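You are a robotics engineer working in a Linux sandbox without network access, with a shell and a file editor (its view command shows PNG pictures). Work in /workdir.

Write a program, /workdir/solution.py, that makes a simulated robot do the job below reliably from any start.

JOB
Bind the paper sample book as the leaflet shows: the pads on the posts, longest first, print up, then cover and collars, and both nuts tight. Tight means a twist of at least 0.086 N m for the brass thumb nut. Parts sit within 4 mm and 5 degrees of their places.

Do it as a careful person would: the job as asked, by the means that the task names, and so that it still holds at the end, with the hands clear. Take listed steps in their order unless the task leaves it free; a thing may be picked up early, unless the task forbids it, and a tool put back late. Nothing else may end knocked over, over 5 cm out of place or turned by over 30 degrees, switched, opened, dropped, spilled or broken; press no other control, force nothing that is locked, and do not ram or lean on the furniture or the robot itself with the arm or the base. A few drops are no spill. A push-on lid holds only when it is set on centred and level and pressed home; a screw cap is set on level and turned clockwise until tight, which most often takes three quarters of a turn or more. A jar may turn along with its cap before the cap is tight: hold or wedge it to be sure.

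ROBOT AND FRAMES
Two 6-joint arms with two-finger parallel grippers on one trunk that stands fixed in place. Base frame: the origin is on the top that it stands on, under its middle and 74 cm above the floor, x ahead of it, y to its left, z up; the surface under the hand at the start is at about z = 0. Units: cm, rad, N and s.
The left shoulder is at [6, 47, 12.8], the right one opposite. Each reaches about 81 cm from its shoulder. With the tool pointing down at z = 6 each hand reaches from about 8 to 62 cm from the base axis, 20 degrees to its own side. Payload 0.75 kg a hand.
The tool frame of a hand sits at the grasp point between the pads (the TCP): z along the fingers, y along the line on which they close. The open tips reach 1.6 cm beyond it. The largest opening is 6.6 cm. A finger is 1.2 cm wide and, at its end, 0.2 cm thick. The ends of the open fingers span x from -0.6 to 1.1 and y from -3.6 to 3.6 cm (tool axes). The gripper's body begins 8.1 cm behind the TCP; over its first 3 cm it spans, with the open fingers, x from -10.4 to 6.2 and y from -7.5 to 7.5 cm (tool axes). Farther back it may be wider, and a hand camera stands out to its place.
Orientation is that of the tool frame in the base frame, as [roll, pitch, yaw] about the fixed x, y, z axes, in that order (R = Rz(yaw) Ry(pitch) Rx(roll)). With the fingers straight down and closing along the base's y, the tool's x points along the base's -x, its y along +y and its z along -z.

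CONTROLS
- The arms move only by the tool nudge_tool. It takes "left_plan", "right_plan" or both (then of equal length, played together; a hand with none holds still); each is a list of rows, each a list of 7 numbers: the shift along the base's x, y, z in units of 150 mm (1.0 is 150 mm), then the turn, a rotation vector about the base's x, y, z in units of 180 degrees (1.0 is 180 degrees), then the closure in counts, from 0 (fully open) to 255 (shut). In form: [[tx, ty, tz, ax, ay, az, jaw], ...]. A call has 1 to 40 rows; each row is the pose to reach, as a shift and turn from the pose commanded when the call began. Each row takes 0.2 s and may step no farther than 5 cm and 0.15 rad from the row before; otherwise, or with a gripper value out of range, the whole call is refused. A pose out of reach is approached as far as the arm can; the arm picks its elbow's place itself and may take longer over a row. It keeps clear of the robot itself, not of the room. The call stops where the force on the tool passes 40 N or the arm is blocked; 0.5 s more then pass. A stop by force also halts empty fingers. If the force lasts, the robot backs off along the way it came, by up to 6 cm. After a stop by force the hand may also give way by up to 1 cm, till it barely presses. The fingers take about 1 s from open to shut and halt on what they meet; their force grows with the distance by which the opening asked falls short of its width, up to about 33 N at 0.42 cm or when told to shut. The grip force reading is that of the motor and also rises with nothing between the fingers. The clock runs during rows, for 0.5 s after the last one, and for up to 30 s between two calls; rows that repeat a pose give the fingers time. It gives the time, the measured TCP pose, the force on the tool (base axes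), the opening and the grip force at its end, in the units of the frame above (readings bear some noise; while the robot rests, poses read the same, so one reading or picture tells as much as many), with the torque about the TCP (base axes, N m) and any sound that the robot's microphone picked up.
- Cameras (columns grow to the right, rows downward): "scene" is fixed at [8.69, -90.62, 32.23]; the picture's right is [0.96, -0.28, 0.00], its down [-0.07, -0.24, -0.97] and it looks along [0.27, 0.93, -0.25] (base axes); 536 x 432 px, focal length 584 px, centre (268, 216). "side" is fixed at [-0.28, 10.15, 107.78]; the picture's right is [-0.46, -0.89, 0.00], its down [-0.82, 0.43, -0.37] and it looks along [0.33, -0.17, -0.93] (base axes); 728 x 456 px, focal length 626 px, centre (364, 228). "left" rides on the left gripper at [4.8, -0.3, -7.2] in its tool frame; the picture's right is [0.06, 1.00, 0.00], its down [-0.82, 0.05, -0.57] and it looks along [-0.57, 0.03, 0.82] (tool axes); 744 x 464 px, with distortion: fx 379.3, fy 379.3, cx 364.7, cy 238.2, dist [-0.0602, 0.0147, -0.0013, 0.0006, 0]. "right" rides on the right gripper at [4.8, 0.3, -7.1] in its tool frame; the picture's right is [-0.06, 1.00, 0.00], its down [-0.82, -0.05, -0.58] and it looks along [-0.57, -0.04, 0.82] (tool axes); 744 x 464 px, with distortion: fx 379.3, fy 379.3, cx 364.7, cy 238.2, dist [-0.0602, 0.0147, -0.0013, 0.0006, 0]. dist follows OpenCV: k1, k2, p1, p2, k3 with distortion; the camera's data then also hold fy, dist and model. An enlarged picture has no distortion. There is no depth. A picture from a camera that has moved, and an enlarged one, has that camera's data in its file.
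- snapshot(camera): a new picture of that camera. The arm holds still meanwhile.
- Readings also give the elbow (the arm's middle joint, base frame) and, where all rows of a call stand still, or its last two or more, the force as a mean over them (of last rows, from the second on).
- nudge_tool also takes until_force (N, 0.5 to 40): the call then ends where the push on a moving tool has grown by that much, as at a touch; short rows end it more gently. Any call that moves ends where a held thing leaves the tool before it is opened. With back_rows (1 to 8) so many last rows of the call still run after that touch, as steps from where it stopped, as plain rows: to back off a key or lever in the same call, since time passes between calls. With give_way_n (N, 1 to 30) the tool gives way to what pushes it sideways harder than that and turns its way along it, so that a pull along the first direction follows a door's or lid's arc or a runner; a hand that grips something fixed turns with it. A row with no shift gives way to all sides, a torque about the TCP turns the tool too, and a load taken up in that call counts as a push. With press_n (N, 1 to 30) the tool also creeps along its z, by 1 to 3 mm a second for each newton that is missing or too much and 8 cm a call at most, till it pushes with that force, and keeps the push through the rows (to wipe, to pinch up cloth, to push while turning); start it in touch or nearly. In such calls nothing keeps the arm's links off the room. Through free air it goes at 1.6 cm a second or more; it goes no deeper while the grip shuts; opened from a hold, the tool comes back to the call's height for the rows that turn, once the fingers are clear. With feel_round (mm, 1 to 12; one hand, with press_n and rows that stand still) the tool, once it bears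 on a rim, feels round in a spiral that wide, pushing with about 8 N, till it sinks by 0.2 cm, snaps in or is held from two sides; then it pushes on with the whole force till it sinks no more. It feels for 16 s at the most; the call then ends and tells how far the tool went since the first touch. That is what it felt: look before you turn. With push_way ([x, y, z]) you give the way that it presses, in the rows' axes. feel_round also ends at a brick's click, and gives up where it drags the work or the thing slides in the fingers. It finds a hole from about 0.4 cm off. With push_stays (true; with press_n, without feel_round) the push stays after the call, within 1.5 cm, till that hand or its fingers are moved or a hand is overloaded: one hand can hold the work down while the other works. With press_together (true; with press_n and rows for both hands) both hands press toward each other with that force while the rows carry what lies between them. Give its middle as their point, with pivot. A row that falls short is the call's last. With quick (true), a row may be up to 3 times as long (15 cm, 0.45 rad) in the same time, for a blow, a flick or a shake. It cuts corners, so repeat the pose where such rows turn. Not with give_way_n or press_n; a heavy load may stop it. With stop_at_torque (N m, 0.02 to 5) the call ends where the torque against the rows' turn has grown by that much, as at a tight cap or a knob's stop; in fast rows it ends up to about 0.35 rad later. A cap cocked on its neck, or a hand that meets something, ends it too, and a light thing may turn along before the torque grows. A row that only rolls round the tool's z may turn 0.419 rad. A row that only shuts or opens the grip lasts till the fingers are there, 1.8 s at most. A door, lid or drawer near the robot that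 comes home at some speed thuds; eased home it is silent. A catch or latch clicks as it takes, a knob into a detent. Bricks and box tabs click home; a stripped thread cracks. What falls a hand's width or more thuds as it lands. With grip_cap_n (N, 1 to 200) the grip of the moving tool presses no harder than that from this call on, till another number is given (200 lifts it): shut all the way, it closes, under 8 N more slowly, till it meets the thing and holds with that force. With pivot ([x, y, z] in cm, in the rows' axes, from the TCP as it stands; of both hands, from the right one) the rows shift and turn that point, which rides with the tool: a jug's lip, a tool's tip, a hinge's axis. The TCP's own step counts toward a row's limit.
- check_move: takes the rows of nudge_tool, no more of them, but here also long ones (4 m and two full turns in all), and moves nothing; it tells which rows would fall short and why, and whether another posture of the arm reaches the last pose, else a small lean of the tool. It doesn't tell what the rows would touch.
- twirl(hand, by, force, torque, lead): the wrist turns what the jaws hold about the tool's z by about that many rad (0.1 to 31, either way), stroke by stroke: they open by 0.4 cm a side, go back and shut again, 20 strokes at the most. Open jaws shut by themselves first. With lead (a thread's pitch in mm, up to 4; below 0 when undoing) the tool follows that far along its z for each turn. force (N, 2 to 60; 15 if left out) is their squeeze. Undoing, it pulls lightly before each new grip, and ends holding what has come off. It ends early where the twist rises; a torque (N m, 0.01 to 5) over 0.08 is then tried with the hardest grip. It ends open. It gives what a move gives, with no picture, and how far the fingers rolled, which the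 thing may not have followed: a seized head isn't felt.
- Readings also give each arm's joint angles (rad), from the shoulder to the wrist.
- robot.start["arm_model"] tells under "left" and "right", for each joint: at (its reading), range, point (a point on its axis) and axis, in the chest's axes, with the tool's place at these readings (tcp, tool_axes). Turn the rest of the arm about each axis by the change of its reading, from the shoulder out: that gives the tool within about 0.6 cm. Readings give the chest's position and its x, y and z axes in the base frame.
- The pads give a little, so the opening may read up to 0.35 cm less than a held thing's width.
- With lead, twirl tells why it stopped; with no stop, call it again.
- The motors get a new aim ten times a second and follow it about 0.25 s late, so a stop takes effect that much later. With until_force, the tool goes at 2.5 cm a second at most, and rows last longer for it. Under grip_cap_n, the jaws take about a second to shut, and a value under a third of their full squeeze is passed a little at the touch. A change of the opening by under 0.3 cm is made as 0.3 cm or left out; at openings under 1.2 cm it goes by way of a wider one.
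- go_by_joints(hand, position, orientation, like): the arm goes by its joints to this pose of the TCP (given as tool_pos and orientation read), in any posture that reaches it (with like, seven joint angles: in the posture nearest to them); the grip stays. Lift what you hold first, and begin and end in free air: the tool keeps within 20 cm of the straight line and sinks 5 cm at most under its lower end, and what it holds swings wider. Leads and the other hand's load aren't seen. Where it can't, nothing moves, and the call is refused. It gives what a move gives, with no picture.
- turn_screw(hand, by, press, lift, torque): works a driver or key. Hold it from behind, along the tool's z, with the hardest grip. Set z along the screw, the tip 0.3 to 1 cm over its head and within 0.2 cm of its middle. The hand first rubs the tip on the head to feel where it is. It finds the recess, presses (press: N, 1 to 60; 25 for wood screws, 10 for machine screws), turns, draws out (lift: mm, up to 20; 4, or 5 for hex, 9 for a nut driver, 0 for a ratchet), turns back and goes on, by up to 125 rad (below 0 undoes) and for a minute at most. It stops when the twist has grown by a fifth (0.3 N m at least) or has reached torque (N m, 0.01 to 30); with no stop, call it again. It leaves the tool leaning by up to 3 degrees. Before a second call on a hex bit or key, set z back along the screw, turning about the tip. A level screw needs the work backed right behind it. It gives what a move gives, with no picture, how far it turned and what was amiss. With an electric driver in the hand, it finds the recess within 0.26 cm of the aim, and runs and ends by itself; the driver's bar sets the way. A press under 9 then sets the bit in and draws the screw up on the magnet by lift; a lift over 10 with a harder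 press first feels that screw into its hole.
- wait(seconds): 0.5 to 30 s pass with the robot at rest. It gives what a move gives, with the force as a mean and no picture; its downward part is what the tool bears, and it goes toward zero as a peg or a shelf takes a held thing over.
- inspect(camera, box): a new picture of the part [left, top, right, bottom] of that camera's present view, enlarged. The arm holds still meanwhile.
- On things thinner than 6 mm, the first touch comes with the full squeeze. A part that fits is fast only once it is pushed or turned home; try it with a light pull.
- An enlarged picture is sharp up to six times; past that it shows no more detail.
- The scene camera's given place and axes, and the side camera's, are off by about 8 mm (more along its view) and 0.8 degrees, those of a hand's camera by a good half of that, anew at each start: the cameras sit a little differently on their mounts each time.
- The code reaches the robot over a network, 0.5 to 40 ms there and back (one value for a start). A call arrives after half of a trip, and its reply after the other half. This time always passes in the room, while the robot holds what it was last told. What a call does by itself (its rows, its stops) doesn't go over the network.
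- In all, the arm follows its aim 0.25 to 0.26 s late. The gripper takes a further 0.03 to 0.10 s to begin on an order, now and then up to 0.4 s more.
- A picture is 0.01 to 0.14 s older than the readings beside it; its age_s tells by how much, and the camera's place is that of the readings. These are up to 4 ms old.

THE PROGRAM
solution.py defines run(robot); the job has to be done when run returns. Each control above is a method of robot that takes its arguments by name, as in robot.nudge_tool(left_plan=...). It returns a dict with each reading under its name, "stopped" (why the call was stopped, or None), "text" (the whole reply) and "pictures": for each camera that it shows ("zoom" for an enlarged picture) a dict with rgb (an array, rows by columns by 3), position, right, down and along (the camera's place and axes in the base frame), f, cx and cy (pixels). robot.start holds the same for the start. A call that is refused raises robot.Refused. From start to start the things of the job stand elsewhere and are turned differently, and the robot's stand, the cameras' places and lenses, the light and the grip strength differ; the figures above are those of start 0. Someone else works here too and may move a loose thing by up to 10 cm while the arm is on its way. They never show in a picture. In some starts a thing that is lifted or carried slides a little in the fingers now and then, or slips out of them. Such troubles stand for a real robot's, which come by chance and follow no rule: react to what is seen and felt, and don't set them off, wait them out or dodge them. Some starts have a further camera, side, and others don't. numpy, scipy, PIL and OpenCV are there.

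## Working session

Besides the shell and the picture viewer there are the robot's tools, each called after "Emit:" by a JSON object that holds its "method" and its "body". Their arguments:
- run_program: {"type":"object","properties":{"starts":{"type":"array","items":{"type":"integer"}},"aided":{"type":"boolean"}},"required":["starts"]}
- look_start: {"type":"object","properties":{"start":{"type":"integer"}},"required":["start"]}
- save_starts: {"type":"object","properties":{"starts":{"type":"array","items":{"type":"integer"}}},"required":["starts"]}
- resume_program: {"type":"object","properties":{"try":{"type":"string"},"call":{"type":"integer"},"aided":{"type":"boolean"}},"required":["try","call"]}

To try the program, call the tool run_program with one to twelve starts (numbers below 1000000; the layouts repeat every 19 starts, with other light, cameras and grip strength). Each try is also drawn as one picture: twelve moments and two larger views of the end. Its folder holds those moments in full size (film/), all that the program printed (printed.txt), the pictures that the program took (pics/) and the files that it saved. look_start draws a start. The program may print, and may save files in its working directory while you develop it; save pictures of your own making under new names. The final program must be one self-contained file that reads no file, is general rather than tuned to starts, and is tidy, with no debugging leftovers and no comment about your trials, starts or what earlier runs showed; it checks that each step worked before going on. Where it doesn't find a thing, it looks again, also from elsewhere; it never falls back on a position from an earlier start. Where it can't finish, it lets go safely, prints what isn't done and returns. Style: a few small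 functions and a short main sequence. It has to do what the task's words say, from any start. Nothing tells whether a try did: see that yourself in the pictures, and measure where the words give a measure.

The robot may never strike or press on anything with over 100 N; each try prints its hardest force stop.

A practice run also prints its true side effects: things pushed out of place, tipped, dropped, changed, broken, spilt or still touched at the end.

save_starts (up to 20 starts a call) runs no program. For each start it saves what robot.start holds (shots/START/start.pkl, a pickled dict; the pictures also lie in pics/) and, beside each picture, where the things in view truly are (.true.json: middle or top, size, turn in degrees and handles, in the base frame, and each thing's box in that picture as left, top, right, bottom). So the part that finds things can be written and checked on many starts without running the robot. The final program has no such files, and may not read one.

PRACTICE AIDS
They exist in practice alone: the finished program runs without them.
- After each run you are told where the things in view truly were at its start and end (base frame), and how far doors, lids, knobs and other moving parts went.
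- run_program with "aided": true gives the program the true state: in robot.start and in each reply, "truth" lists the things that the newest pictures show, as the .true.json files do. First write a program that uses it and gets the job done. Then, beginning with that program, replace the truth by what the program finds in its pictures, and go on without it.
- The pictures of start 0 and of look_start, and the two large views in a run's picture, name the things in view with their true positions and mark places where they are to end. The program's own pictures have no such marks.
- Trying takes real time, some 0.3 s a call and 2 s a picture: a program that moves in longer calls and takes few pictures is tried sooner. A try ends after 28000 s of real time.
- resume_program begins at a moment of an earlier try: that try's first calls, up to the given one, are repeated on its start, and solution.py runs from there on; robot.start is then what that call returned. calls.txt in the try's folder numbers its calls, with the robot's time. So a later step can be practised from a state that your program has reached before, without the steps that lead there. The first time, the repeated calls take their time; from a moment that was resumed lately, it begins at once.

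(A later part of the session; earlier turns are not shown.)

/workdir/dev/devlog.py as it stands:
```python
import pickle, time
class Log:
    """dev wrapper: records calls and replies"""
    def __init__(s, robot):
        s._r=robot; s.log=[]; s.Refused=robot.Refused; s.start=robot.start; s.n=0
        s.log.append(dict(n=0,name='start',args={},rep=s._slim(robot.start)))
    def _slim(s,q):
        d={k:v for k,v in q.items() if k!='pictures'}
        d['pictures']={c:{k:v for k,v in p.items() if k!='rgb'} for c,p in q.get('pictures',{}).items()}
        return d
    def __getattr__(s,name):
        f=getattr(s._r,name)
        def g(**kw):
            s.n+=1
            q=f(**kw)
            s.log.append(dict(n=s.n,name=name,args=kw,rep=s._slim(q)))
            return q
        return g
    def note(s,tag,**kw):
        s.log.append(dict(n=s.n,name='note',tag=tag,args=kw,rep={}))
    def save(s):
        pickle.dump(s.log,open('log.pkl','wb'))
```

```bash
cd /workdir && ls && wc -l src/*.py && cat mk.sh && ls runs | tail -5
```

```text
an1.py
an10.py
an11.py
an12.py
an13.py
an14.py
an15.py
an16.py
an17.py
an18.py
an2.py
an20.py
an21.py
an22.py
an23.py
an24.py
an25.py
an26.py
an27.py
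an28.py
an29.py
an3.py
an30.py
an31.py
an32.py
an33.py
an34.py
an35.py
an36.py
an37.py
an38.py
an39.py
an4.py
an40.py
an41.py
an42.py
an43.py
an44.py
an45.py
an46.py
an47.py
an5.py
an50.py
an51.py
an52.py
an53.py
an54.py
an55.py
an56.py
an57.py
an58.py
an59.out
an59.py
an6.py
an60.py
an61.py
an62.py
an63.py
an7.py
an70.py
an71.py
an8.py
an9.py
cal.pkl
dev
dir.pkl
ed1.py
ed10.py
ed2.py
ed3.py
ed4.py
ed5.py
ed6.py
ed7.py
ed8.py
ed9.py
fallen.pkl
fit5.pkl
lay1.py
lay2.py
lay3.py
mk.sh
mont.py
obs.pkl
pics
res.sh
resm.sh
runs
shots
solution.py
src
src_v1
src_v2
src_v3
src_v4
src_v5
src_v6
src_v7
src_v8
src_v9
st40_collars.pkl
st40_nut.pkl
st40_sheets.pkl
st40_tight.pkl
start0
tab.py
tab2.py
v.png
v1.png
   84 src/a_base.py
  275 src/b_arm.py
  184 src/c_view.py
  174 src/d_things.py
  139 src/e_survey.py
  197 src/f_parts.py
  106 src/g_plan.py
  192 src/h_handle.py
  113 src/i_main.py
 1464 total
#!/bin/bash
cd /workdir; cat src/*.py dev/devlog.py dev/trace.py "$@" > solution.py; python -m pyflakes solution.py 2>/dev/null | head; python -c "import solution"
043_start161
043_start162
043_start165
043_start166
043_start169
```

```bash
cd /workdir && cat src/a_base.py src/b_arm.py src/c_view.py
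```

```text
"""Bind the paper sample book: pads, cover, collars and nuts go onto the two posts.

Both hands first look over the table, which also calibrates the arms. Each part is then taken,
by way of a free spot if it has to change hands, lined up with the posts by sight, threaded and
seen to be at its seat. The nuts are turned till they resist. After a mishap the hands look again.

Lengths are in cm. A pose is a 4 x 4 matrix in the base frame. A pad's frame lies on its top face,
midway between its holes, with x pointing away from its print. The board's lies between the posts.
"""
from math import dist

import cv2
import numpy as np
from scipy.spatial.transform import Rotation

inv, norm = np.linalg.inv, np.linalg.norm
UP = np.array([0, 0, 1.0])


class Mishap(Exception):
    """A step did not come off."""


def check(good, trouble):
    if not good:
        raise Mishap(trouble)


# ---------------------------------------------------------------- poses

def turn(vector):
    return cv2.Rodrigues(np.array(vector, float))[0]


def pose(position=(0, 0, 0), axes=np.eye(3)):
    result = np.eye(4)
    result[:3, :3], result[:3, 3] = axes, position
    return result


def level(x, y, z, yaw=0.0):
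    return pose((x, y, z), turn((0, 0, yaw)))


def pointing(tilt=0.0):
    """A tool that points down, closes along y and has its tips swung towards x by tilt."""
    return pose(axes=turn((0, np.pi - tilt, 0)))


def moved(start, step):
    """The pose after a shift and a turn, both in base axes."""
    return pose(start[:3, 3] + step[:3], turn(step[3:]) @ start[:3, :3])


def raised(start, height, up=UP):
    return pose(height * up) @ start


def gap(start, goal):
    """The step that moves start to goal."""
    spin = Rotation.from_matrix(goal[:3, :3] @ start[:3, :3].T).as_rotvec()
    return np.r_[goal[:3, 3] - start[:3, 3], spin]


def apply(frame, points):
    return np.asarray(points, float) @ frame[:3, :3].T + frame[:3, 3]


def spread(frames, points):
    """As apply, for an array of frames."""
    return points @ np.swapaxes(frames[..., :3, :3], -1, -2) + frames[..., None, :3, 3]


def heading(frame):
    return np.arctan2(frame[..., 1, 0], frame[..., 0, 0])


def wrapped(angle):
    return (angle + np.pi) % (2 * np.pi) - np.pi


def ramp(value, none, full):
    return np.clip((value - none) / (full - none), 0, 1)


# ---------------------------------------------------------------- arms

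JOINTS = [0, 1, 3, 4, 5, 6]
MIRRORED = [1, 0, 0, 1, 0, 1]                       # joints that count the other way on the right arm
SHOULDER, ROLL = np.eye(6)[[1, 5]]
FORTH = np.array([3, -2, 3, 2, 3, 2]) * 1e-3        # how far a joint's command leads it as its angle grows,
BACK = np.array([3, 3, 3, 2, 6, 2]) * -1e-3         # and as it shrinks,
DROOP = np.array([0, 41, 16, 0, 0, 0]) * -1e-3      # with this much more for lifting the hand at 50 cm
AT_EASE = np.array([0.5, 0.65, 0.45, 0.5, 0.5, 0.5])
SHAKE = np.array([0, 0, 0, 18, 18, 10]) * 1e-3
OPEN, SHUT = 0, 255
TIP = 1.6                                           # the fingertips, beyond the tool's origin
EASY, SPAN, LEAN = 58.6, 60.6, 1.7                  # shoulder to wrist: at ease, at most, and what leaning saves


def camera_pose(picture):
    axes = np.array([picture["right"], picture["down"], picture["along"]]).T
    return pose(picture["position"], Rotation.from_matrix(axes).as_matrix())


class Arm:
    """One arm: its kinematics, the errors of its readings, and moves that allow for friction."""

    def __init__(self, robot, side):
        self.robot, self.side = robot, side
        start = robot.start
        model = start["arm_model"][side]
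        chest = pose(start["chest position"], np.array(start["chest axes"]).T)
        self.points = apply(chest, model["point"])[JOINTS]
        self.signs = np.where(MIRRORED, np.sign(self.points[0, 1]), 1)
        self.rest = self.signs * np.array(model["at"])[JOINTS]
        self.limits = (np.array(model["range"])[JOINTS] + (0.03, -0.03)).T
        self.axes = np.array(model["axis"])[JOINTS] @ chest[:3, :3].T
        self.axes *= (self.signs / norm(self.axes, axis=1))[:, None]
        self.home = self.reading(start)
        self.wrist = apply(inv(self.home), self.points[4])
        self.sample = start["pictures"][side]
        self.mount = inv(self.home) @ camera_pose(self.sample)
        self.errors = np.zeros(11)          # offsets of six joints, sag of two, and a turn of the camera
        self.lens = np.eye(4)               # how the camera is off its mount
        self.jaw, self.held = OPEN, None    # the jaws' command, and the pose of what they hold in the tool's frame
        self.wood = self.board = None       # the table's tone and the board's pose, as this hand sees them
        self.take(start)
        self.command, self.went, self.anchored = self.q, np.zeros(6), False

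    def reading(self, reply):
        axes = Rotation.from_euler("xyz", reply[self.side + "_orientation"]).as_matrix()
        return pose(reply[self.side + "_tool_pos"], axes)

    def take(self, reply):
        """Note a reply. The joint angles are refined by the tool's pose, which has more digits."""
        self.reply, self.opening = reply, reply[self.side + "_opening"]
        angles = self.signs * np.array(reply[self.side + "_joint angles"])[JOINTS]
        self.q = self.solve(self.reading(reply), angles, self.chain)

    def anchor(self):
        """Command the present posture outright, so that the later steps start from a known pose."""
        self.command, self.went = self.q + self.lead(self.q, AT_EASE), np.zeros(6)
        tool = self.chain(self.command)[0]
        position, angles = tool[:3, 3].tolist(), Rotation.from_matrix(tool[:3, :3]).as_euler("xyz").tolist()
        try:
            self.take(self.robot.go_by_joints(hand=self.side, position=position, orientation=angles,
                                              like=self.reply[self.side + "_joint angles"]))
            self.anchored = True
        except self.robot.Refused:
            self.anchored = False

    def chain(self, q):
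        """The tool's pose as the motors read it, and its Jacobian."""
        frame, axes, points = np.eye(4), [], []
        for axis, point, angle in zip(self.axes, self.points, q - self.rest):
            axes.append(frame[:3, :3] @ axis)
            points.append(apply(frame, point))
            spin = turn(axis * angle)
            frame = frame @ pose(point - spin @ point, spin)
        frame = frame @ self.home
        return frame, np.hstack([np.cross(axes, frame[:3, 3] - points), axes]).T

    def true(self, q):
        """As chain, with the joints' offsets and the sag of shoulder and elbow."""
        sag = np.zeros(6)
        sag[1:3] = self.errors[6:8] * self.chain(q)[1][2, 1:3] / 50
        return self.chain(q + self.errors[:6] + sag)

    def solve(self, goal, guess, model):
        """The joint angles for a pose, or the guess if there are none."""
        q = guess
        for _ in range(30):
            frame, jacobian = model(q)
            step = np.linalg.lstsq(jacobian, gap(frame, goal), rcond=None)[0]
            q = q + step / max(1, 2 * norm(step))
            if norm(step) < 1e-5:
                return q
        return guess

    def camera(self, tool):
        return tool @ pose((0, 0, TIP), turn(self.errors[8:])) @ pose((0, 0, -TIP)) @ self.lens @ self.mount

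    @property
    def tool(self):
        return self.true(self.q)[0]

    def bearings(self, tools):
        """For poses of the tool: the way from shoulder to wrist, its azimuth, and the hand's roll."""
        way = tools[..., :3, :3] @ self.wrist + tools[..., :3, 3] - self.points[1]
        azimuth = np.arctan2(way[..., 1], way[..., 0])
        return way, azimuth, wrapped(azimuth - heading(tools) - np.pi)

    def strain(self, tools):
        """How awkward poses of the tool are: far out, close in, with a straight or a twisted wrist, or out of reach."""
        way, azimuth, roll = self.bearings(tools)
        stretch = norm(way, axis=-1)
        slope = np.arcsin(way[..., 2] / stretch) - np.arccos(np.minimum(stretch / SPAN, 1))
        forearm = np.stack([np.cos(slope) * np.cos(azimuth), np.cos(slope) * np.sin(azimuth), np.sin(slope)], -1)
        body = (tools @ (0, 0, -9, 1))[..., :2]
        off_stand = norm(body - self.points[0, :2], axis=-1) - 2 * ramp(abs(roll), 0, 0.6)
        cost = (2.1 * ramp(stretch, 55, 62) ** 2 + ramp(norm(way[..., :2], axis=-1), 25, 12)
                + 8 * ramp(off_stand, 17.5, 13.5) + 6 * ramp(norm(body, axis=-1), 15, 7)
                + 5 * ramp((forearm * tools[..., :3, 2]).sum(-1), 0.88, 1) + 0.1 * (roll - azimuth / 2) ** 2)
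        return np.where((stretch < EASY + LEAN + 0.5) & (abs(roll) < 2.7), cost, np.inf)

    def posture(self, goal):
        """The joint angles that come nearest to a true pose. Far out, the hand leans towards the shoulder."""
        way, azimuth, roll = self.bearings(goal)
        lean = np.clip(norm(way) - EASY, 0, LEAN) / norm(self.wrist) * np.array([np.sin(azimuth), -np.cos(azimuth), 0])
        goal = moved(goal @ pose((0, 0, 1)), np.r_[0, 0, 0, lean]) @ pose((0, 0, -1))
        way = self.bearings(goal)[0]
        goal = pose((*way[:2] * min(np.sqrt((SPAN - 0.7) ** 2 - way[2] ** 2) / norm(way[:2]) - 1, 0), 0)) @ goal
        q = self.solve(goal, np.array([-azimuth, 0.3, 1.5, 0, 1.3, -roll]), self.true)
        check(norm(gap(self.true(q)[0], goal)) < 0.01, "a pose is out of reach")
        return np.clip(q, *self.limits)

    def lead(self, q, way):
        """By how much friction makes joints lack their command: way is 0 going back, 1 going forth, else at rest."""
        return way * FORTH + (1 - way) * (BACK + DROOP * abs(self.chain(q)[1][2]) / 50)

    def divided(self, aims):
        """The commanded posture and further ones, with as many between as keep each step to the size of a row."""
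        series, aims = [self.command], list(aims)
        while aims:
            step, turns = gap(self.chain(series[-1])[0], self.chain(aims[0])[0]), aims[0] - series[-1]
            count = int(max(norm(step[:3]) / 4.5, norm(step[3:]) / 0.14, abs(turns).max() / 0.14)) + 1
            if count > 1:
                aims.insert(0, series[-1] + turns / count)
            else:
                series.append(aims.pop(0))
        return series

    def play(self, aims, **options):
        """Command a series of postures. Tells whether a twist stopped it."""
        series, before = self.divided(aims), self.q
        for first in range(0, len(series) - 1, 40):
            here, *poses = (self.chain(aim)[0] for aim in series[first:first + 41])
            rows = [[*map(float, gap(here, there) / np.repeat([15, np.pi], 3)), self.jaw] for there in poses]
            self.take(self.robot.nudge_tool(**{self.side + "_plan": rows}, **options))
            self.command, self.went = series[first + len(rows)], self.q - before
            stopped = self.reply["stopped"] or ("the arm fell short" if "out of reach" in self.reply["text"] else None)
            if stopped:
                self.anchor()
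                check("torque" in stopped, stopped)
                return True
        if not self.anchored:
            self.anchor()
        return False

    def course(self, end, count, bow=(0, 0)):
        """Postures from the present one to another, on a line that bows out so far along x and y."""
        first, last = self.chain(self.q)[0][:3, 3], self.chain(end)[0][:3, 3]
        parts, postures = np.linspace(0, 1, count + 1), [self.q]
        for part in parts[1:] - 0.05 * np.sin(2 * np.pi * parts[1:]):
            between = self.q + part * (end - self.q)
            place = first + part * (last - first) + np.sin(np.pi * part) * np.r_[bow, 0]
            postures.append(self.solve(pose(place, self.chain(between)[0][:3, :3]), between, self.chain))
        return np.array(postures)

    def move(self, goal, pace=2.8, bow=(0, 0)):
        """Go to a true pose, at about pace cm a row. A joint that goes on its way keeps the lead that it has."""
        end = self.posture(goal)
        rough = [self.chain(q)[0] for q in self.course(end, 10, bow)]
        steps = norm(np.reshape([gap(a, b) for a, b in zip(rough, rough[1:])], (10, 2, 3)), axis=2)
        postures = self.course(end, int(10 * (steps / (1.25 * pace, 0.1)).max()) + 2, bow)
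        slack, low, high = self.command - self.q, self.lead(self.q, 0), self.lead(self.q, 1)
        way = first = np.where(abs(self.went) > 0.008, self.went > 0, ramp(slack, low, high))
        excess, aims = np.clip(slack - self.lead(self.q, way), -0.03, 0.03), []
        for q, step in zip(postures, np.diff([2 * postures[0] - postures[1], *postures], axis=0)):
            way = np.clip(way + step / 1e-3, 0, 1)
            aims.append(q + self.lead(q, way) + excess * (1 - abs(way - first)))
        self.play([*aims, aims[-1]])

    def reach(self, goal):
        """Move to a pose till the readings agree with it."""
        goal = self.true(self.posture(goal))[0]
        for _ in range(4):
            self.move(goal)
            if norm(gap(self.tool, goal) * [1, 1, 1, 10, 10, 10]) < 0.25:
                break

    def press(self, goal, up=UP):
        """Go gently down to a pose, or until the hand rests on something. Returns how far above it that is."""
        for _ in range(5):
            height = up @ gap(goal, self.tool)[:3]
            self.move(raised(goal, 0.7 * (height > 1.2), up), 0.7)
            rest = up @ gap(goal, self.tool)[:3]
            if rest < 0.12 or rest > height - 0.2 and SHOULDER @ (self.command - self.q) > 0.01:
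                break
        return rest

    def lower(self, goal, up=UP):
        """Come down to a pose from above, once more if the joints slip past it."""
        for _ in range(3):
            self.reach(raised(goal, 1.6, up))
            if self.press(goal, up) > -0.22:
                break

    def wipe(self, shift):
        """Move along what the fingertips rest on, pressing lightly."""
        postures = self.course(self.posture(pose(shift) @ self.tool), int(3 * norm(shift)))
        self.play([*postures + self.command - self.q], press_n=3)
        self.anchor()

    def grip(self, jaw, relax=True):
        """Set the jaws, as a rule with the joints' push taken off."""
        rest = self.q + self.lead(self.q, AT_EASE) if relax else self.command
        self.jaw = jaw
        self.play([rest + (self.command - rest) * part for part in (0.4, 0, 0, 0, 0, 0)])

    def hover(self, goal, height):
        """Take the posture for a pose, but with the tool lifted above it by the shoulder."""
        q = self.posture(goal)
        self.move(self.true(q + SHOULDER * height / self.true(q)[1][2, 1])[0], 1)

    def sink(self, frame, height):
        """Lower a frame on the tool to a height by the shoulder alone, which leaves the wrist's aim as it is."""
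        start = self.command + SHOULDER * np.maximum(self.q + FORTH - self.command, 0)
        for _ in range(4):
            depth = (self.tool @ frame)[2, 3] - height
            if depth > 0.15:
                angle = -min(0.6 * depth + 0.1, 0.7) / self.true(self.q)[1][2, 1]
                self.play([start + SHOULDER * part * angle for part in np.linspace(0, 1, 5)])
                start = self.command

    def settle(self, frame, goal):
        """Bring a frame on the tool over a goal with the wrist's joints, shaken free of their friction."""
        aim = np.where(SHAKE > 0, self.command, self.q + self.lead(self.q, AT_EASE - 0.2 * SHOULDER))
        for _ in range(10):
            tool, joints = self.true(self.q)
            miss = gap(tool @ frame, goal)[[0, 1, 5]]
            if norm(miss * (1, 1, 1.8)) < 0.04:
                break
            joints[:3] += np.cross(joints[3:].T, tool[:3, :3] @ frame[:3, 3]).T
            aim = aim + np.r_[0, 0, 0, np.linalg.solve(joints[[0, 1, 5], 3:], miss)]
            self.play([aim + part * SHAKE for part in (1, -0.75, 0.55, -0.4, 0.25, -0.1, 0)])

    def roll(self, angle, **options):
        """Turn the last joint alone to an angle. With the tool pointing down, less is clockwise."""
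        return self.play([self.command + ROLL * (angle - self.q[5])], **options)

    def twist(self):
        """The torque that it takes to turn the tool on clockwise, as a mean over a few small steps."""
        torques = []
        for _ in range(6):
            self.play([self.command - 0.035 * ROLL])
            torques.append(-self.reading(self.reply)[:3, 2] @ self.reply[self.side + "_moment"])
        return np.mean(torques)

    def look(self, point=None, zoom=1):
        """A picture from the hand's camera, enlarged round a point."""
        if zoom == 1:
            return View(self, self.robot.snapshot(camera=self.side)["pictures"][self.side])
        size, local = np.array(self.sample["rgb"].shape[1::-1]), apply(inv(self.camera(self.tool)), point)
        middle = local[:2] / local[2] * self.sample["f"] + (self.sample["cx"], self.sample["cy"])
        corner = np.clip(middle - size / zoom / 2, 0, size - size / zoom)
        part = [int(edge) for edge in np.r_[corner, corner + size / zoom]]
        return View(self, self.robot.inspect(camera=self.side, box=part)["pictures"]["zoom"])

# ---------------------------------------------------------------- pictures

TONES = np.array([[1, 0, 1 / 3], [-1, -1, 1 / 3], [0, 1, 1 / 3]], np.float32)
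POLE = [(5, 0), (5, 5), (3, 60)]                    # radii and heights of the robot's pole at the origin


def tones(rgb):
    """Red against green, blue against green, and brightness, all as logarithms."""
    return np.log(np.float32(rgb) + 1) @ TONES


def like(colour, spread=(0.1, 0.1, 0.25)):
    """A test, from 0 to 1, of how near tones are to a colour."""
    return lambda tone: np.exp(-0.5 * (((tone - np.float32(colour)) / np.float32(spread)) ** 2).sum(-1))


def glare(tone):
    """Brass that mirrors a lamp."""
    return ramp(tone[..., 1] + 1.5 * tone[..., 0], -0.04, -0.1)


def brass(tone):
    red, blue, _ = np.moveaxis(tone, -1, 0)
    return np.maximum(ramp(blue, -0.05, -0.3), glare(tone)) * ramp(red, 0.4, 0.25) * ramp(red, -0.3, -0.2)


def warmer(warmth):
    """A test for brass, whatever it mirrors, against a ground of a given warmth."""
    return lambda tone: np.maximum(ramp(tone[..., 0] - tone[..., 1] - warmth, 0.03, 0.18), glare(tone))


def steel(tone):
    red, blue, bright = np.moveaxis(tone, -1, 0)
    return (ramp(blue - red + 0.4 * np.maximum(bright, 0), 0.08, 0.28) * ramp(bright, -0.6, -0.4)
            * ramp(blue, 0.03, 0.1) * ramp(red, -0.42, -0.32) * ramp(red, 0.08, 0.0))


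def dark(tone):
    return ramp(tone[..., 2], -0.3, -0.65)


class View:
    """A picture of a hand's camera without distortion, with tones taken against the table's."""

    def __init__(self, arm, picture):
        self.arm, self.rgb = arm, picture["rgb"]
        self.f, self.centre = picture["f"], np.array([picture["cx"], picture["cy"]]) - 0.5
        self.matrix = np.array([[self.f, 0, self.centre[0]], [0, self.f, self.centre[1]], [0, 0, 1]])
        if "dist" in picture:
            self.rgb = cv2.undistort(self.rgb, self.matrix, np.array(picture["dist"]))
        self.tones = tones(cv2.GaussianBlur(self.rgb, (3, 3), 0))
        self.size = np.array(self.rgb.shape[1::-1])
        self.q = arm.solve(camera_pose(picture) @ inv(arm.mount), arm.q, arm.chain)
        self.opening = arm.opening
        self.place()

    def place(self):
        """Set the camera where the arm's present calibration puts it, and mark what fingers and pole hide."""
        self.tool = self.arm.true(self.q)[0]
        self.camera = self.arm.camera(self.tool)
        self.hidden = np.zeros(self.size[::-1], np.uint8)
        wedge = np.array([(0.9, -0.1, 1.65), (-0.35, -0.1, 1.65), (-1.6, -0.1, -6), (-1.6, 12, -6), (2.0, 3.8, -4.2)])
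        shapes = [apply(self.tool, (wedge + (0, self.opening / 2, 0)) * (1, side, 1)) for side in (-1, 1)]
        pole = silhouette(self.camera[:3, 3], turned(np.minimum(POLE, self.camera[2, 3] - 3)))
        for corners in [*shapes, pole[:, 0]]:
            cv2.fillPoly(self.hidden, [np.int32(self.pixels(corners))], 1)

    def pixels(self, points):
        local = apply(inv(self.camera), points)
        return local[..., :2] / np.maximum(local[..., 2:], 0.1) * self.f + self.centre

    def ground(self, pixels, height):
        """Where the rays through pixels meet a level plane."""
        flat = (np.asarray(pixels, float) - self.centre) / self.f
        rays = np.concatenate([flat, np.ones_like(flat[..., :1])], -1) @ self.camera[:3, :3].T
        return self.camera[:3, 3] + rays * (height - self.camera[2, 3]) / np.minimum(rays[..., 2:], -0.01)

    def shows(self, pixels, margin=2, fingers=True):
        inside = ((pixels >= margin) & (pixels < self.size - 1 - margin)).all(-1)
        column, row = np.int32(np.clip(pixels, 0, self.size - 1)).T
        return inside & ~(fingers & (self.hidden[row, column].T > 0))

    def covers(self, frame, margin):
        return self.shows(self.pixels(frame[None, :3, 3]), margin, False)[0]

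    def sample(self, pixels):
        grid = np.float32(pixels).reshape(len(pixels), -1, 2)
        colours = cv2.remap(np.float32(self.rgb), grid, None, cv2.INTER_LINEAR, borderMode=cv2.BORDER_REPLICATE)
        return colours.reshape(*pixels.shape[:-1], 3)

    def tone(self, rgb=None):
        return (self.tones if rgb is None else tones(rgb)) - self.arm.wood

    def colour(self, points):
        return np.median(self.tone(self.sample(self.pixels(points)[None]))[0], 0)

    def edges(self, points, tangents, inside, reach):
        """Search across an outline for the places where a colour ends."""
        pixels = self.pixels(points)
        along = self.pixels(points + 0.01 * tangents) - pixels
        along /= norm(along, axis=1)[:, None]
        across = along[:, ::-1] * (-1, 1)
        steps = np.arange(-reach - 2, reach + 2.1, 0.5)
        grid = pixels[:, None] + steps[:, None] * across[:, None]
        colours = self.sample(grid[:, :, None] + np.array([-1, 0, 1])[:, None] * along[:, None, None]).mean(2)
        member = inside(self.tone(colours))
        slope = cv2.GaussianBlur(norm(colours[:, 5:-3] - colours[:, 3:-5], axis=2), (5, 1), 1.0)
        score = np.sqrt(slope) * np.maximum(member[:, :-8] - member[:, 8:], 0)
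        rows, best = np.arange(len(points))[:, None], score.argmax(1)[:, None]
        near = np.clip(best + np.arange(-3, 4), 0, slope.shape[1] - 1)
        weights = np.maximum(slope[rows, near] - 0.6 * slope[rows, near].max(1)[:, None], 0) + 1e-6
        offsets = (weights * steps[4:-4][near]).sum(1) / weights.sum(1)
        return pixels + offsets[:, None] * across, across, score.max(1) > 0.5


def line(start, end, count):
    """Outline points with their tangents. Seen from the camera, the inside is on the left."""
    start, end = np.array(start, float), np.array(end, float)
    points = start + (np.arange(count)[:, None] + 0.5) / count * (end - start)
    return np.stack([points, np.tile((end - start) / norm(end - start), (count, 1))], 1)


def arc(centre, radius, first, last, count):
    angles = first + (np.arange(count) + 0.5) / count * (last - first)
    out = np.c_[np.cos(angles), np.sin(angles), 0 * angles]
    return np.stack([centre + radius * out, np.cross((0, 0, np.sign(last - first)), out)], 1)


def turned(profile):
    """Points on a body that is round about z, from its radii and heights."""
    return np.vstack([arc((0, 0, z), radius, 0, 2 * np.pi, 60)[:, 0] for radius, z in profile])


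def rectangle(back, front, half, long=24, short=12):
    corners = [(back, -half, 0), (front, -half, 0), (front, half, 0), (back, half, 0), (back, -half, 0)]
    return np.vstack([line(a, b, n) for a, b, n in zip(corners, corners[1:], (long, short) * 2)])


def silhouette(eye, points, count=60):
    """The outline of the hull of points near the origin, as an eye sees it."""
    back = eye / norm(eye)
    right = np.cross((0.6, 0.8, 0), back)
    flat = points @ np.array([right, np.cross(back, right)]).T / ((eye - points) @ back)[:, None]
    hull = cv2.convexHull(np.float32(1000 * flat), returnPoints=False)[:, 0]
    hull = np.r_[hull, hull[0]]
    way = np.r_[0, np.cumsum(norm(np.diff(flat[hull], axis=0), axis=1))]
    index, part = np.divmod(np.interp((np.arange(count) + 0.5) / count * way[-1], way, np.arange(len(way))), 1)
    start, end = points[hull[np.int32(index)]], points[hull[np.int32(index) + 1]]
    return np.stack([start + part[:, None] * (end - start), (end - start) / norm(end - start, axis=1)[:, None]], 1)


class Fit:
    """The pose at which a thing's outlines lie on a picture's edges.

    parts(eye) lists outlines and the colour test of their inside, for a camera at eye in the
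    thing's frame. spread is the doubt in the guess, shifts then turns, in base axes.
    """

    def __init__(self, view, parts, guess, spread, reach=(10, 6, 3, 2), fingers=True):
        self.view, self.pose = view, guess
        prior = np.diag(np.array(spread, float) ** -2)
        for width in reach:
            found = []
            for outline, inside in parts(apply(inv(self.pose), view.camera[:3, 3])):
                points, tangents = apply(self.pose, outline[:, 0]), outline[:, 1] @ self.pose[:3, :3].T
                shown = view.shows(view.pixels(points), 3, fingers)
                found.append((outline[:, 0], shown, *view.edges(points, tangents, inside, width)))
            local, shown, pixels, across, sharp = (np.concatenate(column) for column in zip(*found))
            for scale in width * np.array([0.7, 0.5, 0.3, 0.25]):
                points = apply(self.pose, local)
                miss = ((view.pixels(points) - pixels) * across).sum(1)
                slopes = np.stack([((view.pixels(points + 1e-3 * axis) - pixels) * across).sum(1) - miss
                                   for axis in np.eye(3)], 1) * 1e3
                slopes = np.hstack([slopes, np.cross(points - self.pose[:3, 3], slopes)])
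                weighted = slopes.T * (shown & sharp) / (1 + (miss / scale) ** 2) ** 2
                self.information = weighted @ slopes
                pull = weighted @ miss + prior @ gap(guess, self.pose)
                self.pose = moved(self.pose, -np.linalg.solve(self.information + prior, pull))
        self.relative = inv(view.camera) @ self.pose
        self.points, self.miss = local, miss
        self.shown, self.hits = shown, shown & sharp & (abs(miss) < 1.2 * max(1, view.f / 800))
        self.share = self.hits.sum() / max(shown.sum(), 1)
```

```bash
cd /workdir && rm -rf src_v10 && cp -r src src_v10 && cat src/*.py > solution.py && python -c "import solution" && awk 'length>120' solution.py | wc -l; grep -n -E "open\(|pickle|truth|imwrite" solution.py; python -m pyflakes solution.py; wc solution.py; cat src/d_things.py src/e_survey.py
```

```text
0
 1464  9180 70752 solution.py

# ---------------------------------------------------------------- the things of the job

# name: length, thickness and tone, in the leaflet's order
SHEETS = {"black pad": (20.0, 0.6, (-0.20, 0.31, -0.68)), "purple pad": (18.5, 0.6, (0.20, 0.70, -0.22)),
          "blue pad": (17.0, 0.6, (-0.51, 0.60, -0.22)), "teal pad": (15.5, 0.6, (-0.87, 0.18, -0.19)),
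          "green pad": (14.0, 0.6, (-0.62, -0.22, -0.23)), "yellow pad": (12.5, 0.6, (0.03, -0.53, 0.07)),
          "orange pad": (11.0, 0.6, (0.35, -0.29, -0.09)), "red pad": (9.5, 0.6, (0.67, 0.20, -0.24)),
          "pink pad": (8.0, 0.6, (0.16, 0.24, 0.17)), "cover": (6.5, 0.5, (0.25, 0.01, -0.41))}
STACK = np.cumsum([sheet[1] for sheet in SHEETS.values()])
HALF_WIDTH, HOLE_END, HOLE_RADIUS, POST_Y = 2.8, 1.19, 0.32, 1.8
BOARD_TOP, POST_HEIGHT, REST_TOP = 1.0, 7.3, 1.4
PLATE = (-22.56, 3.43, 4.99)                        # the board's holder: back, front and half width
HOLES, NEAR_END = slice(24), slice(48, 60)          # among a sheet's outline points
ROUGH = [2, 2, 2, 0.05, 0.05, 0.1]                  # the doubt in a pose that is guessed from a patch of colour


def finger_parts(opening):
    corners = np.array([(-0.47, 0, 0.5), (-0.3, 0, 1.6), (0.77, 0, 1.6), (0.96, 0.68, 0.4)]) + (0, opening / 2, 0)
    sides = (corners[::-1], corners * (1, -1, 1))
    outline = np.vstack([line(side[k], side[k + 1], 16)[2:-2] for side in sides for k in range(3)])
    return lambda eye: [(outline, dark)]


def sheet_parts(name, inside):
    """The holes and the rim. The far end is left out where its face blurs it."""
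    tail = HOLE_END - SHEETS[name][0]
    holes = [arc((0, side * POST_Y, 0), HOLE_RADIUS, 2 * np.pi, 0, 12) for side in (-1, 1)]
    outline = np.vstack([*holes, rectangle(tail, HOLE_END, HALF_WIDTH)])
    return lambda eye: [(outline[:-12] if eye[0] < tail and norm(eye) < 22 else outline, inside)]


def post_outline(eye, y, length):
    """The sides and the tapered tip of so much of a post's upper end."""
    top = np.array([0, y, POST_HEIGHT])
    outline = silhouette(eye - top, turned([(0.15, 0), (0.247, -0.16), (0.247, -length)]), 44)
    return outline[outline[:, 0, 2] > 0.01 - length] + [top, (0, 0, 0)]


def board_parts(eye):
    return [(rectangle(*PLATE), steel)] + [(post_outline(eye, y, 6.5), brass) for y in (-POST_Y, POST_Y)]


def calibrate_lens(arm, views):
    """Learn how the camera sits on its mount from the fingertips' outline."""
    arm.wood = np.median(np.vstack([tones(view.rgb[5:150:3, ::3]).reshape(-1, 3) for view in views]), 0)
    fits = [Fit(view, finger_parts(view.opening), view.tool, [0.5] * 3 + [0.008] * 3, (40, 25, 10, 5, 3, 2), False)
            for view in views]
    best = max(fits, key=lambda fit: fit.share)
    arm.lens = inv(best.pose) @ best.view.tool @ arm.lens
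    for view in views:
        view.place()
    return best.share > 0.85


def blobs(mask, smallest):
    mask = cv2.morphologyEx(np.uint8(mask), cv2.MORPH_OPEN, np.ones((3, 3), np.uint8))
    outlines = cv2.findContours(mask, cv2.RETR_EXTERNAL, cv2.CHAIN_APPROX_NONE)[0]
    return [outline[:, 0] for outline in outlines if cv2.contourArea(outline) >= smallest]


def box(points, yaw):
    """The level frame, length and width of the least box round points, facing roughly along yaw."""
    middle, (length, width), angle = cv2.minAreaRect(np.float32(points[:, :2]))
    angle = np.radians(angle)
    if width > length:
        length, width, angle = width, length, angle + np.pi / 2
    return level(*middle, points[0, 2], angle + np.pi * (np.cos(angle - yaw) < 0)), length, width


def patches(view, name, yaw=0.0):
    """The boxes round the patches of a sheet's colour on the table, each with its very shade."""
    for outline in blobs((like(SHEETS[name][2], (0.06, 0.08, 0.2))(view.tone()) > 0.15) & (view.hidden == 0), 150):
        frame, long, wide = box(view.ground(outline, REST_TOP + 0.6), yaw)
        if frame[0, 3] < 60:
            mask = cv2.fillPoly(np.zeros_like(view.hidden), [outline], 1)
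            yield frame, long, wide, np.median(view.tone(view.rgb[mask > 0]), 0)


def find_sheet(view, name, yaw=0.0):
    """The best fit in a picture of a pad or the cover that lies level. Its holes are expected along yaw."""
    length, fits = SHEETS[name][0], []
    for frame, long, wide, shade in patches(view, name, yaw):
        for quarter, along, across in ((0, long, wide), (2, long, wide), (1, wide, long), (3, wide, long)):
            if 0.55 * length < along < 1.2 * length + 1 and 4.3 < across < 7.5:
                guess = frame @ level(0, 0, 0, quarter * np.pi / 2) @ pose((along / 2 - HOLE_END, 0, 0))
                fit = Fit(view, sheet_parts(name, like(shade, (0.08, 0.08, 0.15))), guess, ROUGH)
                if fit.share > 0.55 and fit.hits[HOLES].sum() > 7 and fit.hits.sum() > 45:
                    fits.append(fit)
    return max(fits, key=lambda fit: fit.hits.sum() + 5 * np.cos(heading(fit.pose) - yaw), default=None)


def right_end(fit):
    """Above 0 if a sheet's fit has its holes on holes, below 0 if it has them on the print."""
    pixels = fit.view.pixels(apply(fit.pose, np.dstack([*np.mgrid[-2:7, -19:20] / 10, np.zeros((9, 39))])))
    tone = fit.view.tone(fit.view.sample(pixels))
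    marks = norm(tone - np.median(tone, (0, 1)), axis=2)
    holes, between = min(marks[1:4, :3].mean(), marks[1:4, -3:].mean()), marks[:, 9:-9].mean()
    return fit.view.shows(pixels).all() * (holes - 2 * between)


def sheet_guesses(frame, long, wide, length):
    """Poses of a sheet that would show as a patch of this size, whole or with one end hidden."""
    for quarter in range(0, 4, 1 if min(length, long) < 9 else 2):
        hidden = length - (long, wide)[quarter % 2]
        for part in (0, -0.5, 0.5) if hidden > 3 else (0,):
            yield frame @ level(0, 0, 0, quarter * np.pi / 2) @ pose((length / 2 - HOLE_END + part * hidden, 0, 0))


def search_sheet(views, name):
    """The pose of a pad or the cover that may lie anyhow, from many pictures at once."""
    length, found = SHEETS[name][0], []
    boxes = sorted((patch for view in views for patch in patches(view, name)),
                   key=lambda patch: abs(patch[1] - length) + abs(patch[2] - 2 * HALF_WIDTH))
    for frame, long, wide, shade in boxes[:4]:
        parts = sheet_parts(name, like(shade, (0.08, 0.08, 0.25)))
        near = [view for view in views if view.covers(frame, -60)]
        for guess in sheet_guesses(frame, long, wide, length):
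            for width in (24, 16, 12, 8, 5, 3):
                fits = [Fit(view, parts, guess, [1, 1, 1, 0.2, 0.2, 0.2], [width]) for view in near]
                pull = sum(fit.information @ gap(guess, fit.pose) for fit in fits)
                guess = moved(guess, np.linalg.solve(sum(fit.information for fit in fits) + 10 * np.eye(6), pull))
            score = sum(fit.hits.sum() - 0.56 * fit.shown.sum() for fit in fits)
            if score > 10:
                found.append((score / 300 + sum(right_end(fit) for fit in fits if fit.share > 0.4), guess))
    return max(found, key=lambda entry: entry[0])[1] if found else None


def find_board(view):
    """The best fit of the plate that holds the back board with its posts."""
    fits = []
    for outline in blobs((steel(view.tone()) > 0.5) & (view.hidden == 0), 1000):
        frame, long, wide = box(view.ground(outline, BOARD_TOP), 0)
        if 17 < long < 29 and 8 < wide < 12.5:
            for end in (long / 2 - PLATE[1], -long / 2 - PLATE[0]):
                fit = Fit(view, board_parts, frame @ pose((end, 0, 0)), ROUGH, (16, 12, 8, 5, 3, 2))
                if fit.share > 0.6 and fit.hits[72:].sum() > 20 and fit.hits[:72].sum() > 35:
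                    fits.append(fit)
    return max(fits, key=lambda fit: fit.hits.sum()) if fits else None


def calibrate_joints(arms, marks):
    """Adjust the arms' errors till all fits of a thing agree and show it level at its height.

    marks lists name, height and fit. Returns each thing's pose.
    """
    places = {name: np.array([*fit.pose[:2, 3], heading(fit.pose)]) for name, _, fit in marks}
    doubt = np.r_[np.tile([0.01, 0.015, 0.015, 0.06, 0.03, 0.08, 0.01, 0.01, 0.008, 0.008, 0.008], len(arms)),
                  np.full(3 * len(places), 100)]
    for patience in (1e5, 1e3, 100, 30, 10, 10, 10):
        normal = np.diag(doubt ** -2)
        pull = normal @ np.concatenate([arm.errors for arm in arms] + [np.zeros(3 * len(places))])
        for name, height, fit in marks:
            arm, (x, y, yaw) = fit.view.arm, places[name]
            tool, joints = arm.true(fit.view.q)
            seen = arm.camera(tool) @ fit.relative
            lens = np.vstack([np.cross(tool[:3, :3].T, -TIP * tool[:3, 2]).T, tool[:3, :3]])
            twists = np.hstack([joints, joints[:, 1:3] * joints[2, 1:3] / 50, lens])
            twists[:3] += np.cross(twists[3:].T, seen[:3, 3] - tool[:3, 3]).T
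            slopes = np.zeros((6, len(doubt)))
            slopes[:, 11 * arms.index(arm):][:, :11] = twists
            slopes[[0, 1, 5], 11 * len(arms) + 3 * list(places).index(name) + np.arange(3)] = -1
            miss = gap(level(x, y, height, yaw), seen)
            weight = inv(inv(fit.information + 1e-3 * np.eye(6)) + np.diag([0.03] * 3 + [0.002] * 3) ** 2)
            weight /= 1 + miss @ weight @ miss / patience
            normal += slopes.T @ weight @ slopes
            pull += slopes.T @ weight @ miss
        step = -np.linalg.solve(normal, pull)
        for arm, part in zip(arms, step[:11 * len(arms)].reshape(-1, 11)):
            arm.errors += part
        for place, part in zip(places.values(), step[11 * len(arms):].reshape(-1, 3)):
            place += part
    return {name: level(*places[name][:2], height, places[name][2]) for name, height, _ in marks}



# ---------------------------------------------------------------- the table

CELL = 0.25
GRID = np.dstack(np.meshgrid(np.arange(-10, 75, CELL), np.arange(-75, 75, CELL), indexing="ij"))
TURNS = np.radians(np.arange(-180, 180, 15))


def mosaic(views, height, measure=lambda tone: tone):
    """What pictures show at each cell of a level plane, or 0. Near ones count most, burnt-out ones least."""
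    points = np.dstack([GRID, np.full(GRID.shape[:2], height)])
    total, weights = 0, 1e-9
    for view in views:
        pixels = view.pixels(points)
        colours, nearness = view.sample(pixels), 30 / norm(points - view.camera[:3, 3], axis=2)
        weight = np.atleast_3d(view.shows(pixels, 6) * nearness ** 8 * np.where(colours.max(2) > 250, 1e-3, 1))
        total, weights = total + weight * np.atleast_3d(measure(view.tone(colours))), weights + weight
    return np.squeeze(total / weights)


def cells(points):
    index = np.int32(np.round((points[..., :2] - GRID[0, 0]) / CELL))
    return tuple(np.moveaxis(np.clip(index, 0, np.array(GRID.shape[:2]) - 1), -1, 0))


def footprint(frame, back, front, half):
    x, y = np.moveaxis((GRID - frame[:2, 3]) @ frame[:2, :2], -1, 0)
    return (back < x) & (x < front) & (abs(y) < half)


def hand_points(opening):
    """Points on the fingers and under the gripper's rail, camera and bracket, in the tool's frame."""
    fingers = [(x * (0.6 + 0.3 * up) + 0.2, side * (opening / 2 + out * (0.25 + 0.5 * up)), TIP - up)
               for x in (-1, 1) for side in (-1, 1) for out in (0, 1) for up in (0, 0.6, 1.2, 2.4, 4, 6)]
    rail = [(x, y, -8.1) for x in (-3, -1, 1, 3) for y in np.linspace(-7.5, 7.5, 8)]
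    camera = [(x, y, -6.8) for x in (4, 6.2) for y in (-1.5, 0, 1.5)]
    bracket = [(x, y, -8.5) for x in (-10.4, -8.5, -6.5, -4.5) for y in (-3, -1, 1, 3)]
    return np.array(fingers + rail + camera + bracket)


class Table:
    """Where the table is taken up, and how high."""

    def __init__(self, views, board, bases):
        red, blue, _ = np.moveaxis(cv2.GaussianBlur(mosaic(views, 0.3), (0, 0), 1), -1, 0)
        self.taken = (red - blue > 0.09) | (red - blue < -0.13) | (abs(red + 0.4 * blue) > 0.06) | (red == 0)
        solid = cv2.morphologyEx(np.uint8(self.taken & (GRID[..., 0] > 50)), cv2.MORPH_CLOSE, np.ones((5, 5)))
        behind = np.maximum.accumulate(cv2.morphologyEx(solid, cv2.MORPH_OPEN, np.ones((36, 36))), 0)
        self.board, self.tall = board, 3.0 * behind + 1.75 * CELL * np.cumsum(behind, 0)
        for centre, radius, height in [((0, 0), *ring) for ring in POLE] + [(base[:2], 7.5, 20) for base in bases]:
            self.tall[norm(GRID - centre, axis=2) < radius] = height
        self.tall[footprint(board, *PLATE)] = BOARD_TOP
        self.tall[footprint(board, -1, 1, POST_Y + 1)] = BOARD_TOP + POST_HEIGHT + 0.5
        self.taken |= (self.tall > 0) | (GRID[..., 0] < 0)

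    def pile_up(self, height):
        """Add the stack, as far as it has grown."""
        for (length, _, _), top in zip(SHEETS.values(), STACK[STACK < height]):
            under = footprint(self.board, HOLE_END - length, HOLE_END, HALF_WIDTH)
            self.tall = np.maximum(self.tall, under * (BOARD_TOP + top))
        self.near = cv2.dilate(self.tall, np.ones((7, 7)))

    def room(self, part=None):
        """How far each cell is from the nearest thing, but for a given part."""
        free = np.uint8(~self.taken)
        if part:
            outline = cv2.convexHull(np.transpose(cells(apply(part.place, part.points))[::-1]))
            cv2.polylines(cv2.fillPoly(free, [outline], 1), [outline], True, 1, 5)
        return CELL * cv2.distanceTransform(free * (self.tall == 0), cv2.DIST_L2, 5)

    def risk(self, tools, opening, room):
        """How near poses of the hand come to things. Infinite where they meet a tall one."""
        points = spread(tools, hand_points(opening))
        index, z = cells(points), points[..., 2]
        crowded = (ramp(room[index], 1.0, 0) * ramp(z, 2.6, 1.4)).sum(-1) / 8
        grazing = ((self.near[index] > 0) & (self.near[index] + 0.5 > z)).sum(-1)
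        return np.where((self.tall[index] > np.maximum(z + 0.2, 0)).any(-1), np.inf, crowded + 3 * np.sqrt(grazing))

    def clear_height(self, tools, points):
        """The height at which the tool, with these points on it, passes over everything on its way."""
        places = spread(tools, points)
        return (np.maximum(self.near[cells(places)], 2.2) + 1.6 - places[..., 2] + tools[:, 2:3, 3]).max()


# ---------------------------------------------------------------- survey

# where the left hand's camera looks from: x, y, z, yaw and tilt in degrees
LOOKOUTS = [(29, 47, 37, 0, -14), (28, 24, 40, 0, 6), (30, 24, 40, 0, -22), (19, 26, 39, 0, -24), (18, 36, 31, 20, 0),
            (20, 8, 30, -30, -5), (16, 22, 32, -80, -8), (14, 18, 30, -115, -8)]
SHIFTS = np.outer([0, 1, -1], [-1, 2, -2, 6, 0])


def lookout(arm, x, y, z, yaw, tilt):
    side = np.sign(arm.points[0, 1])
    arm.move(level(x, side * y, z, np.radians(side * yaw)) @ pointing(np.radians(tilt)) @ pose(-arm.mount[:3, 3]))
    return arm.look()


def park(arm):
    home = level(27, 0.85 * arm.points[0, 1], 25) @ pointing()
    if arm.tool[2, 3] < 12:
        arm.move(raised(arm.tool, 13 - arm.tool[2, 3]))
    if norm(gap(arm.tool, home)) > 3:
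        arm.move(home)


def look_round(arms, shift):
    views = []
    for arm in arms:
        park(arm)
    for arm in arms:
        views += [lookout(arm, *place + shift) for place in LOOKOUTS]
        park(arm)
    return views


def sightings(views):
    marks = []
    for view in views:
        marks += [(name, REST_TOP + SHEETS[name][1], find_sheet(view, name)) for name in SHEETS]
        marks.append(("board", BOARD_TOP, find_board(view)))
    return [mark for mark in marks if mark[2] and mark[2].share > 0.7]


def survey(arms):
    """Look over the table and calibrate both arms on what lies there. Returns places and pictures."""
    views = []
    for shift in SHIFTS:
        views += look_round(arms, shift)
        sighted = [calibrate_lens(arm, [view for view in views if view.arm is arm]) for arm in arms]
        for _ in range(2):
            places = calibrate_joints(arms, sightings(views))
            for view in views:
                view.place()
        if all(sighted) and "board" in places:
            break
    check("board" in places, "the back board is nowhere to be seen")
    return places, views
python3.13: No module named pyflakes
```

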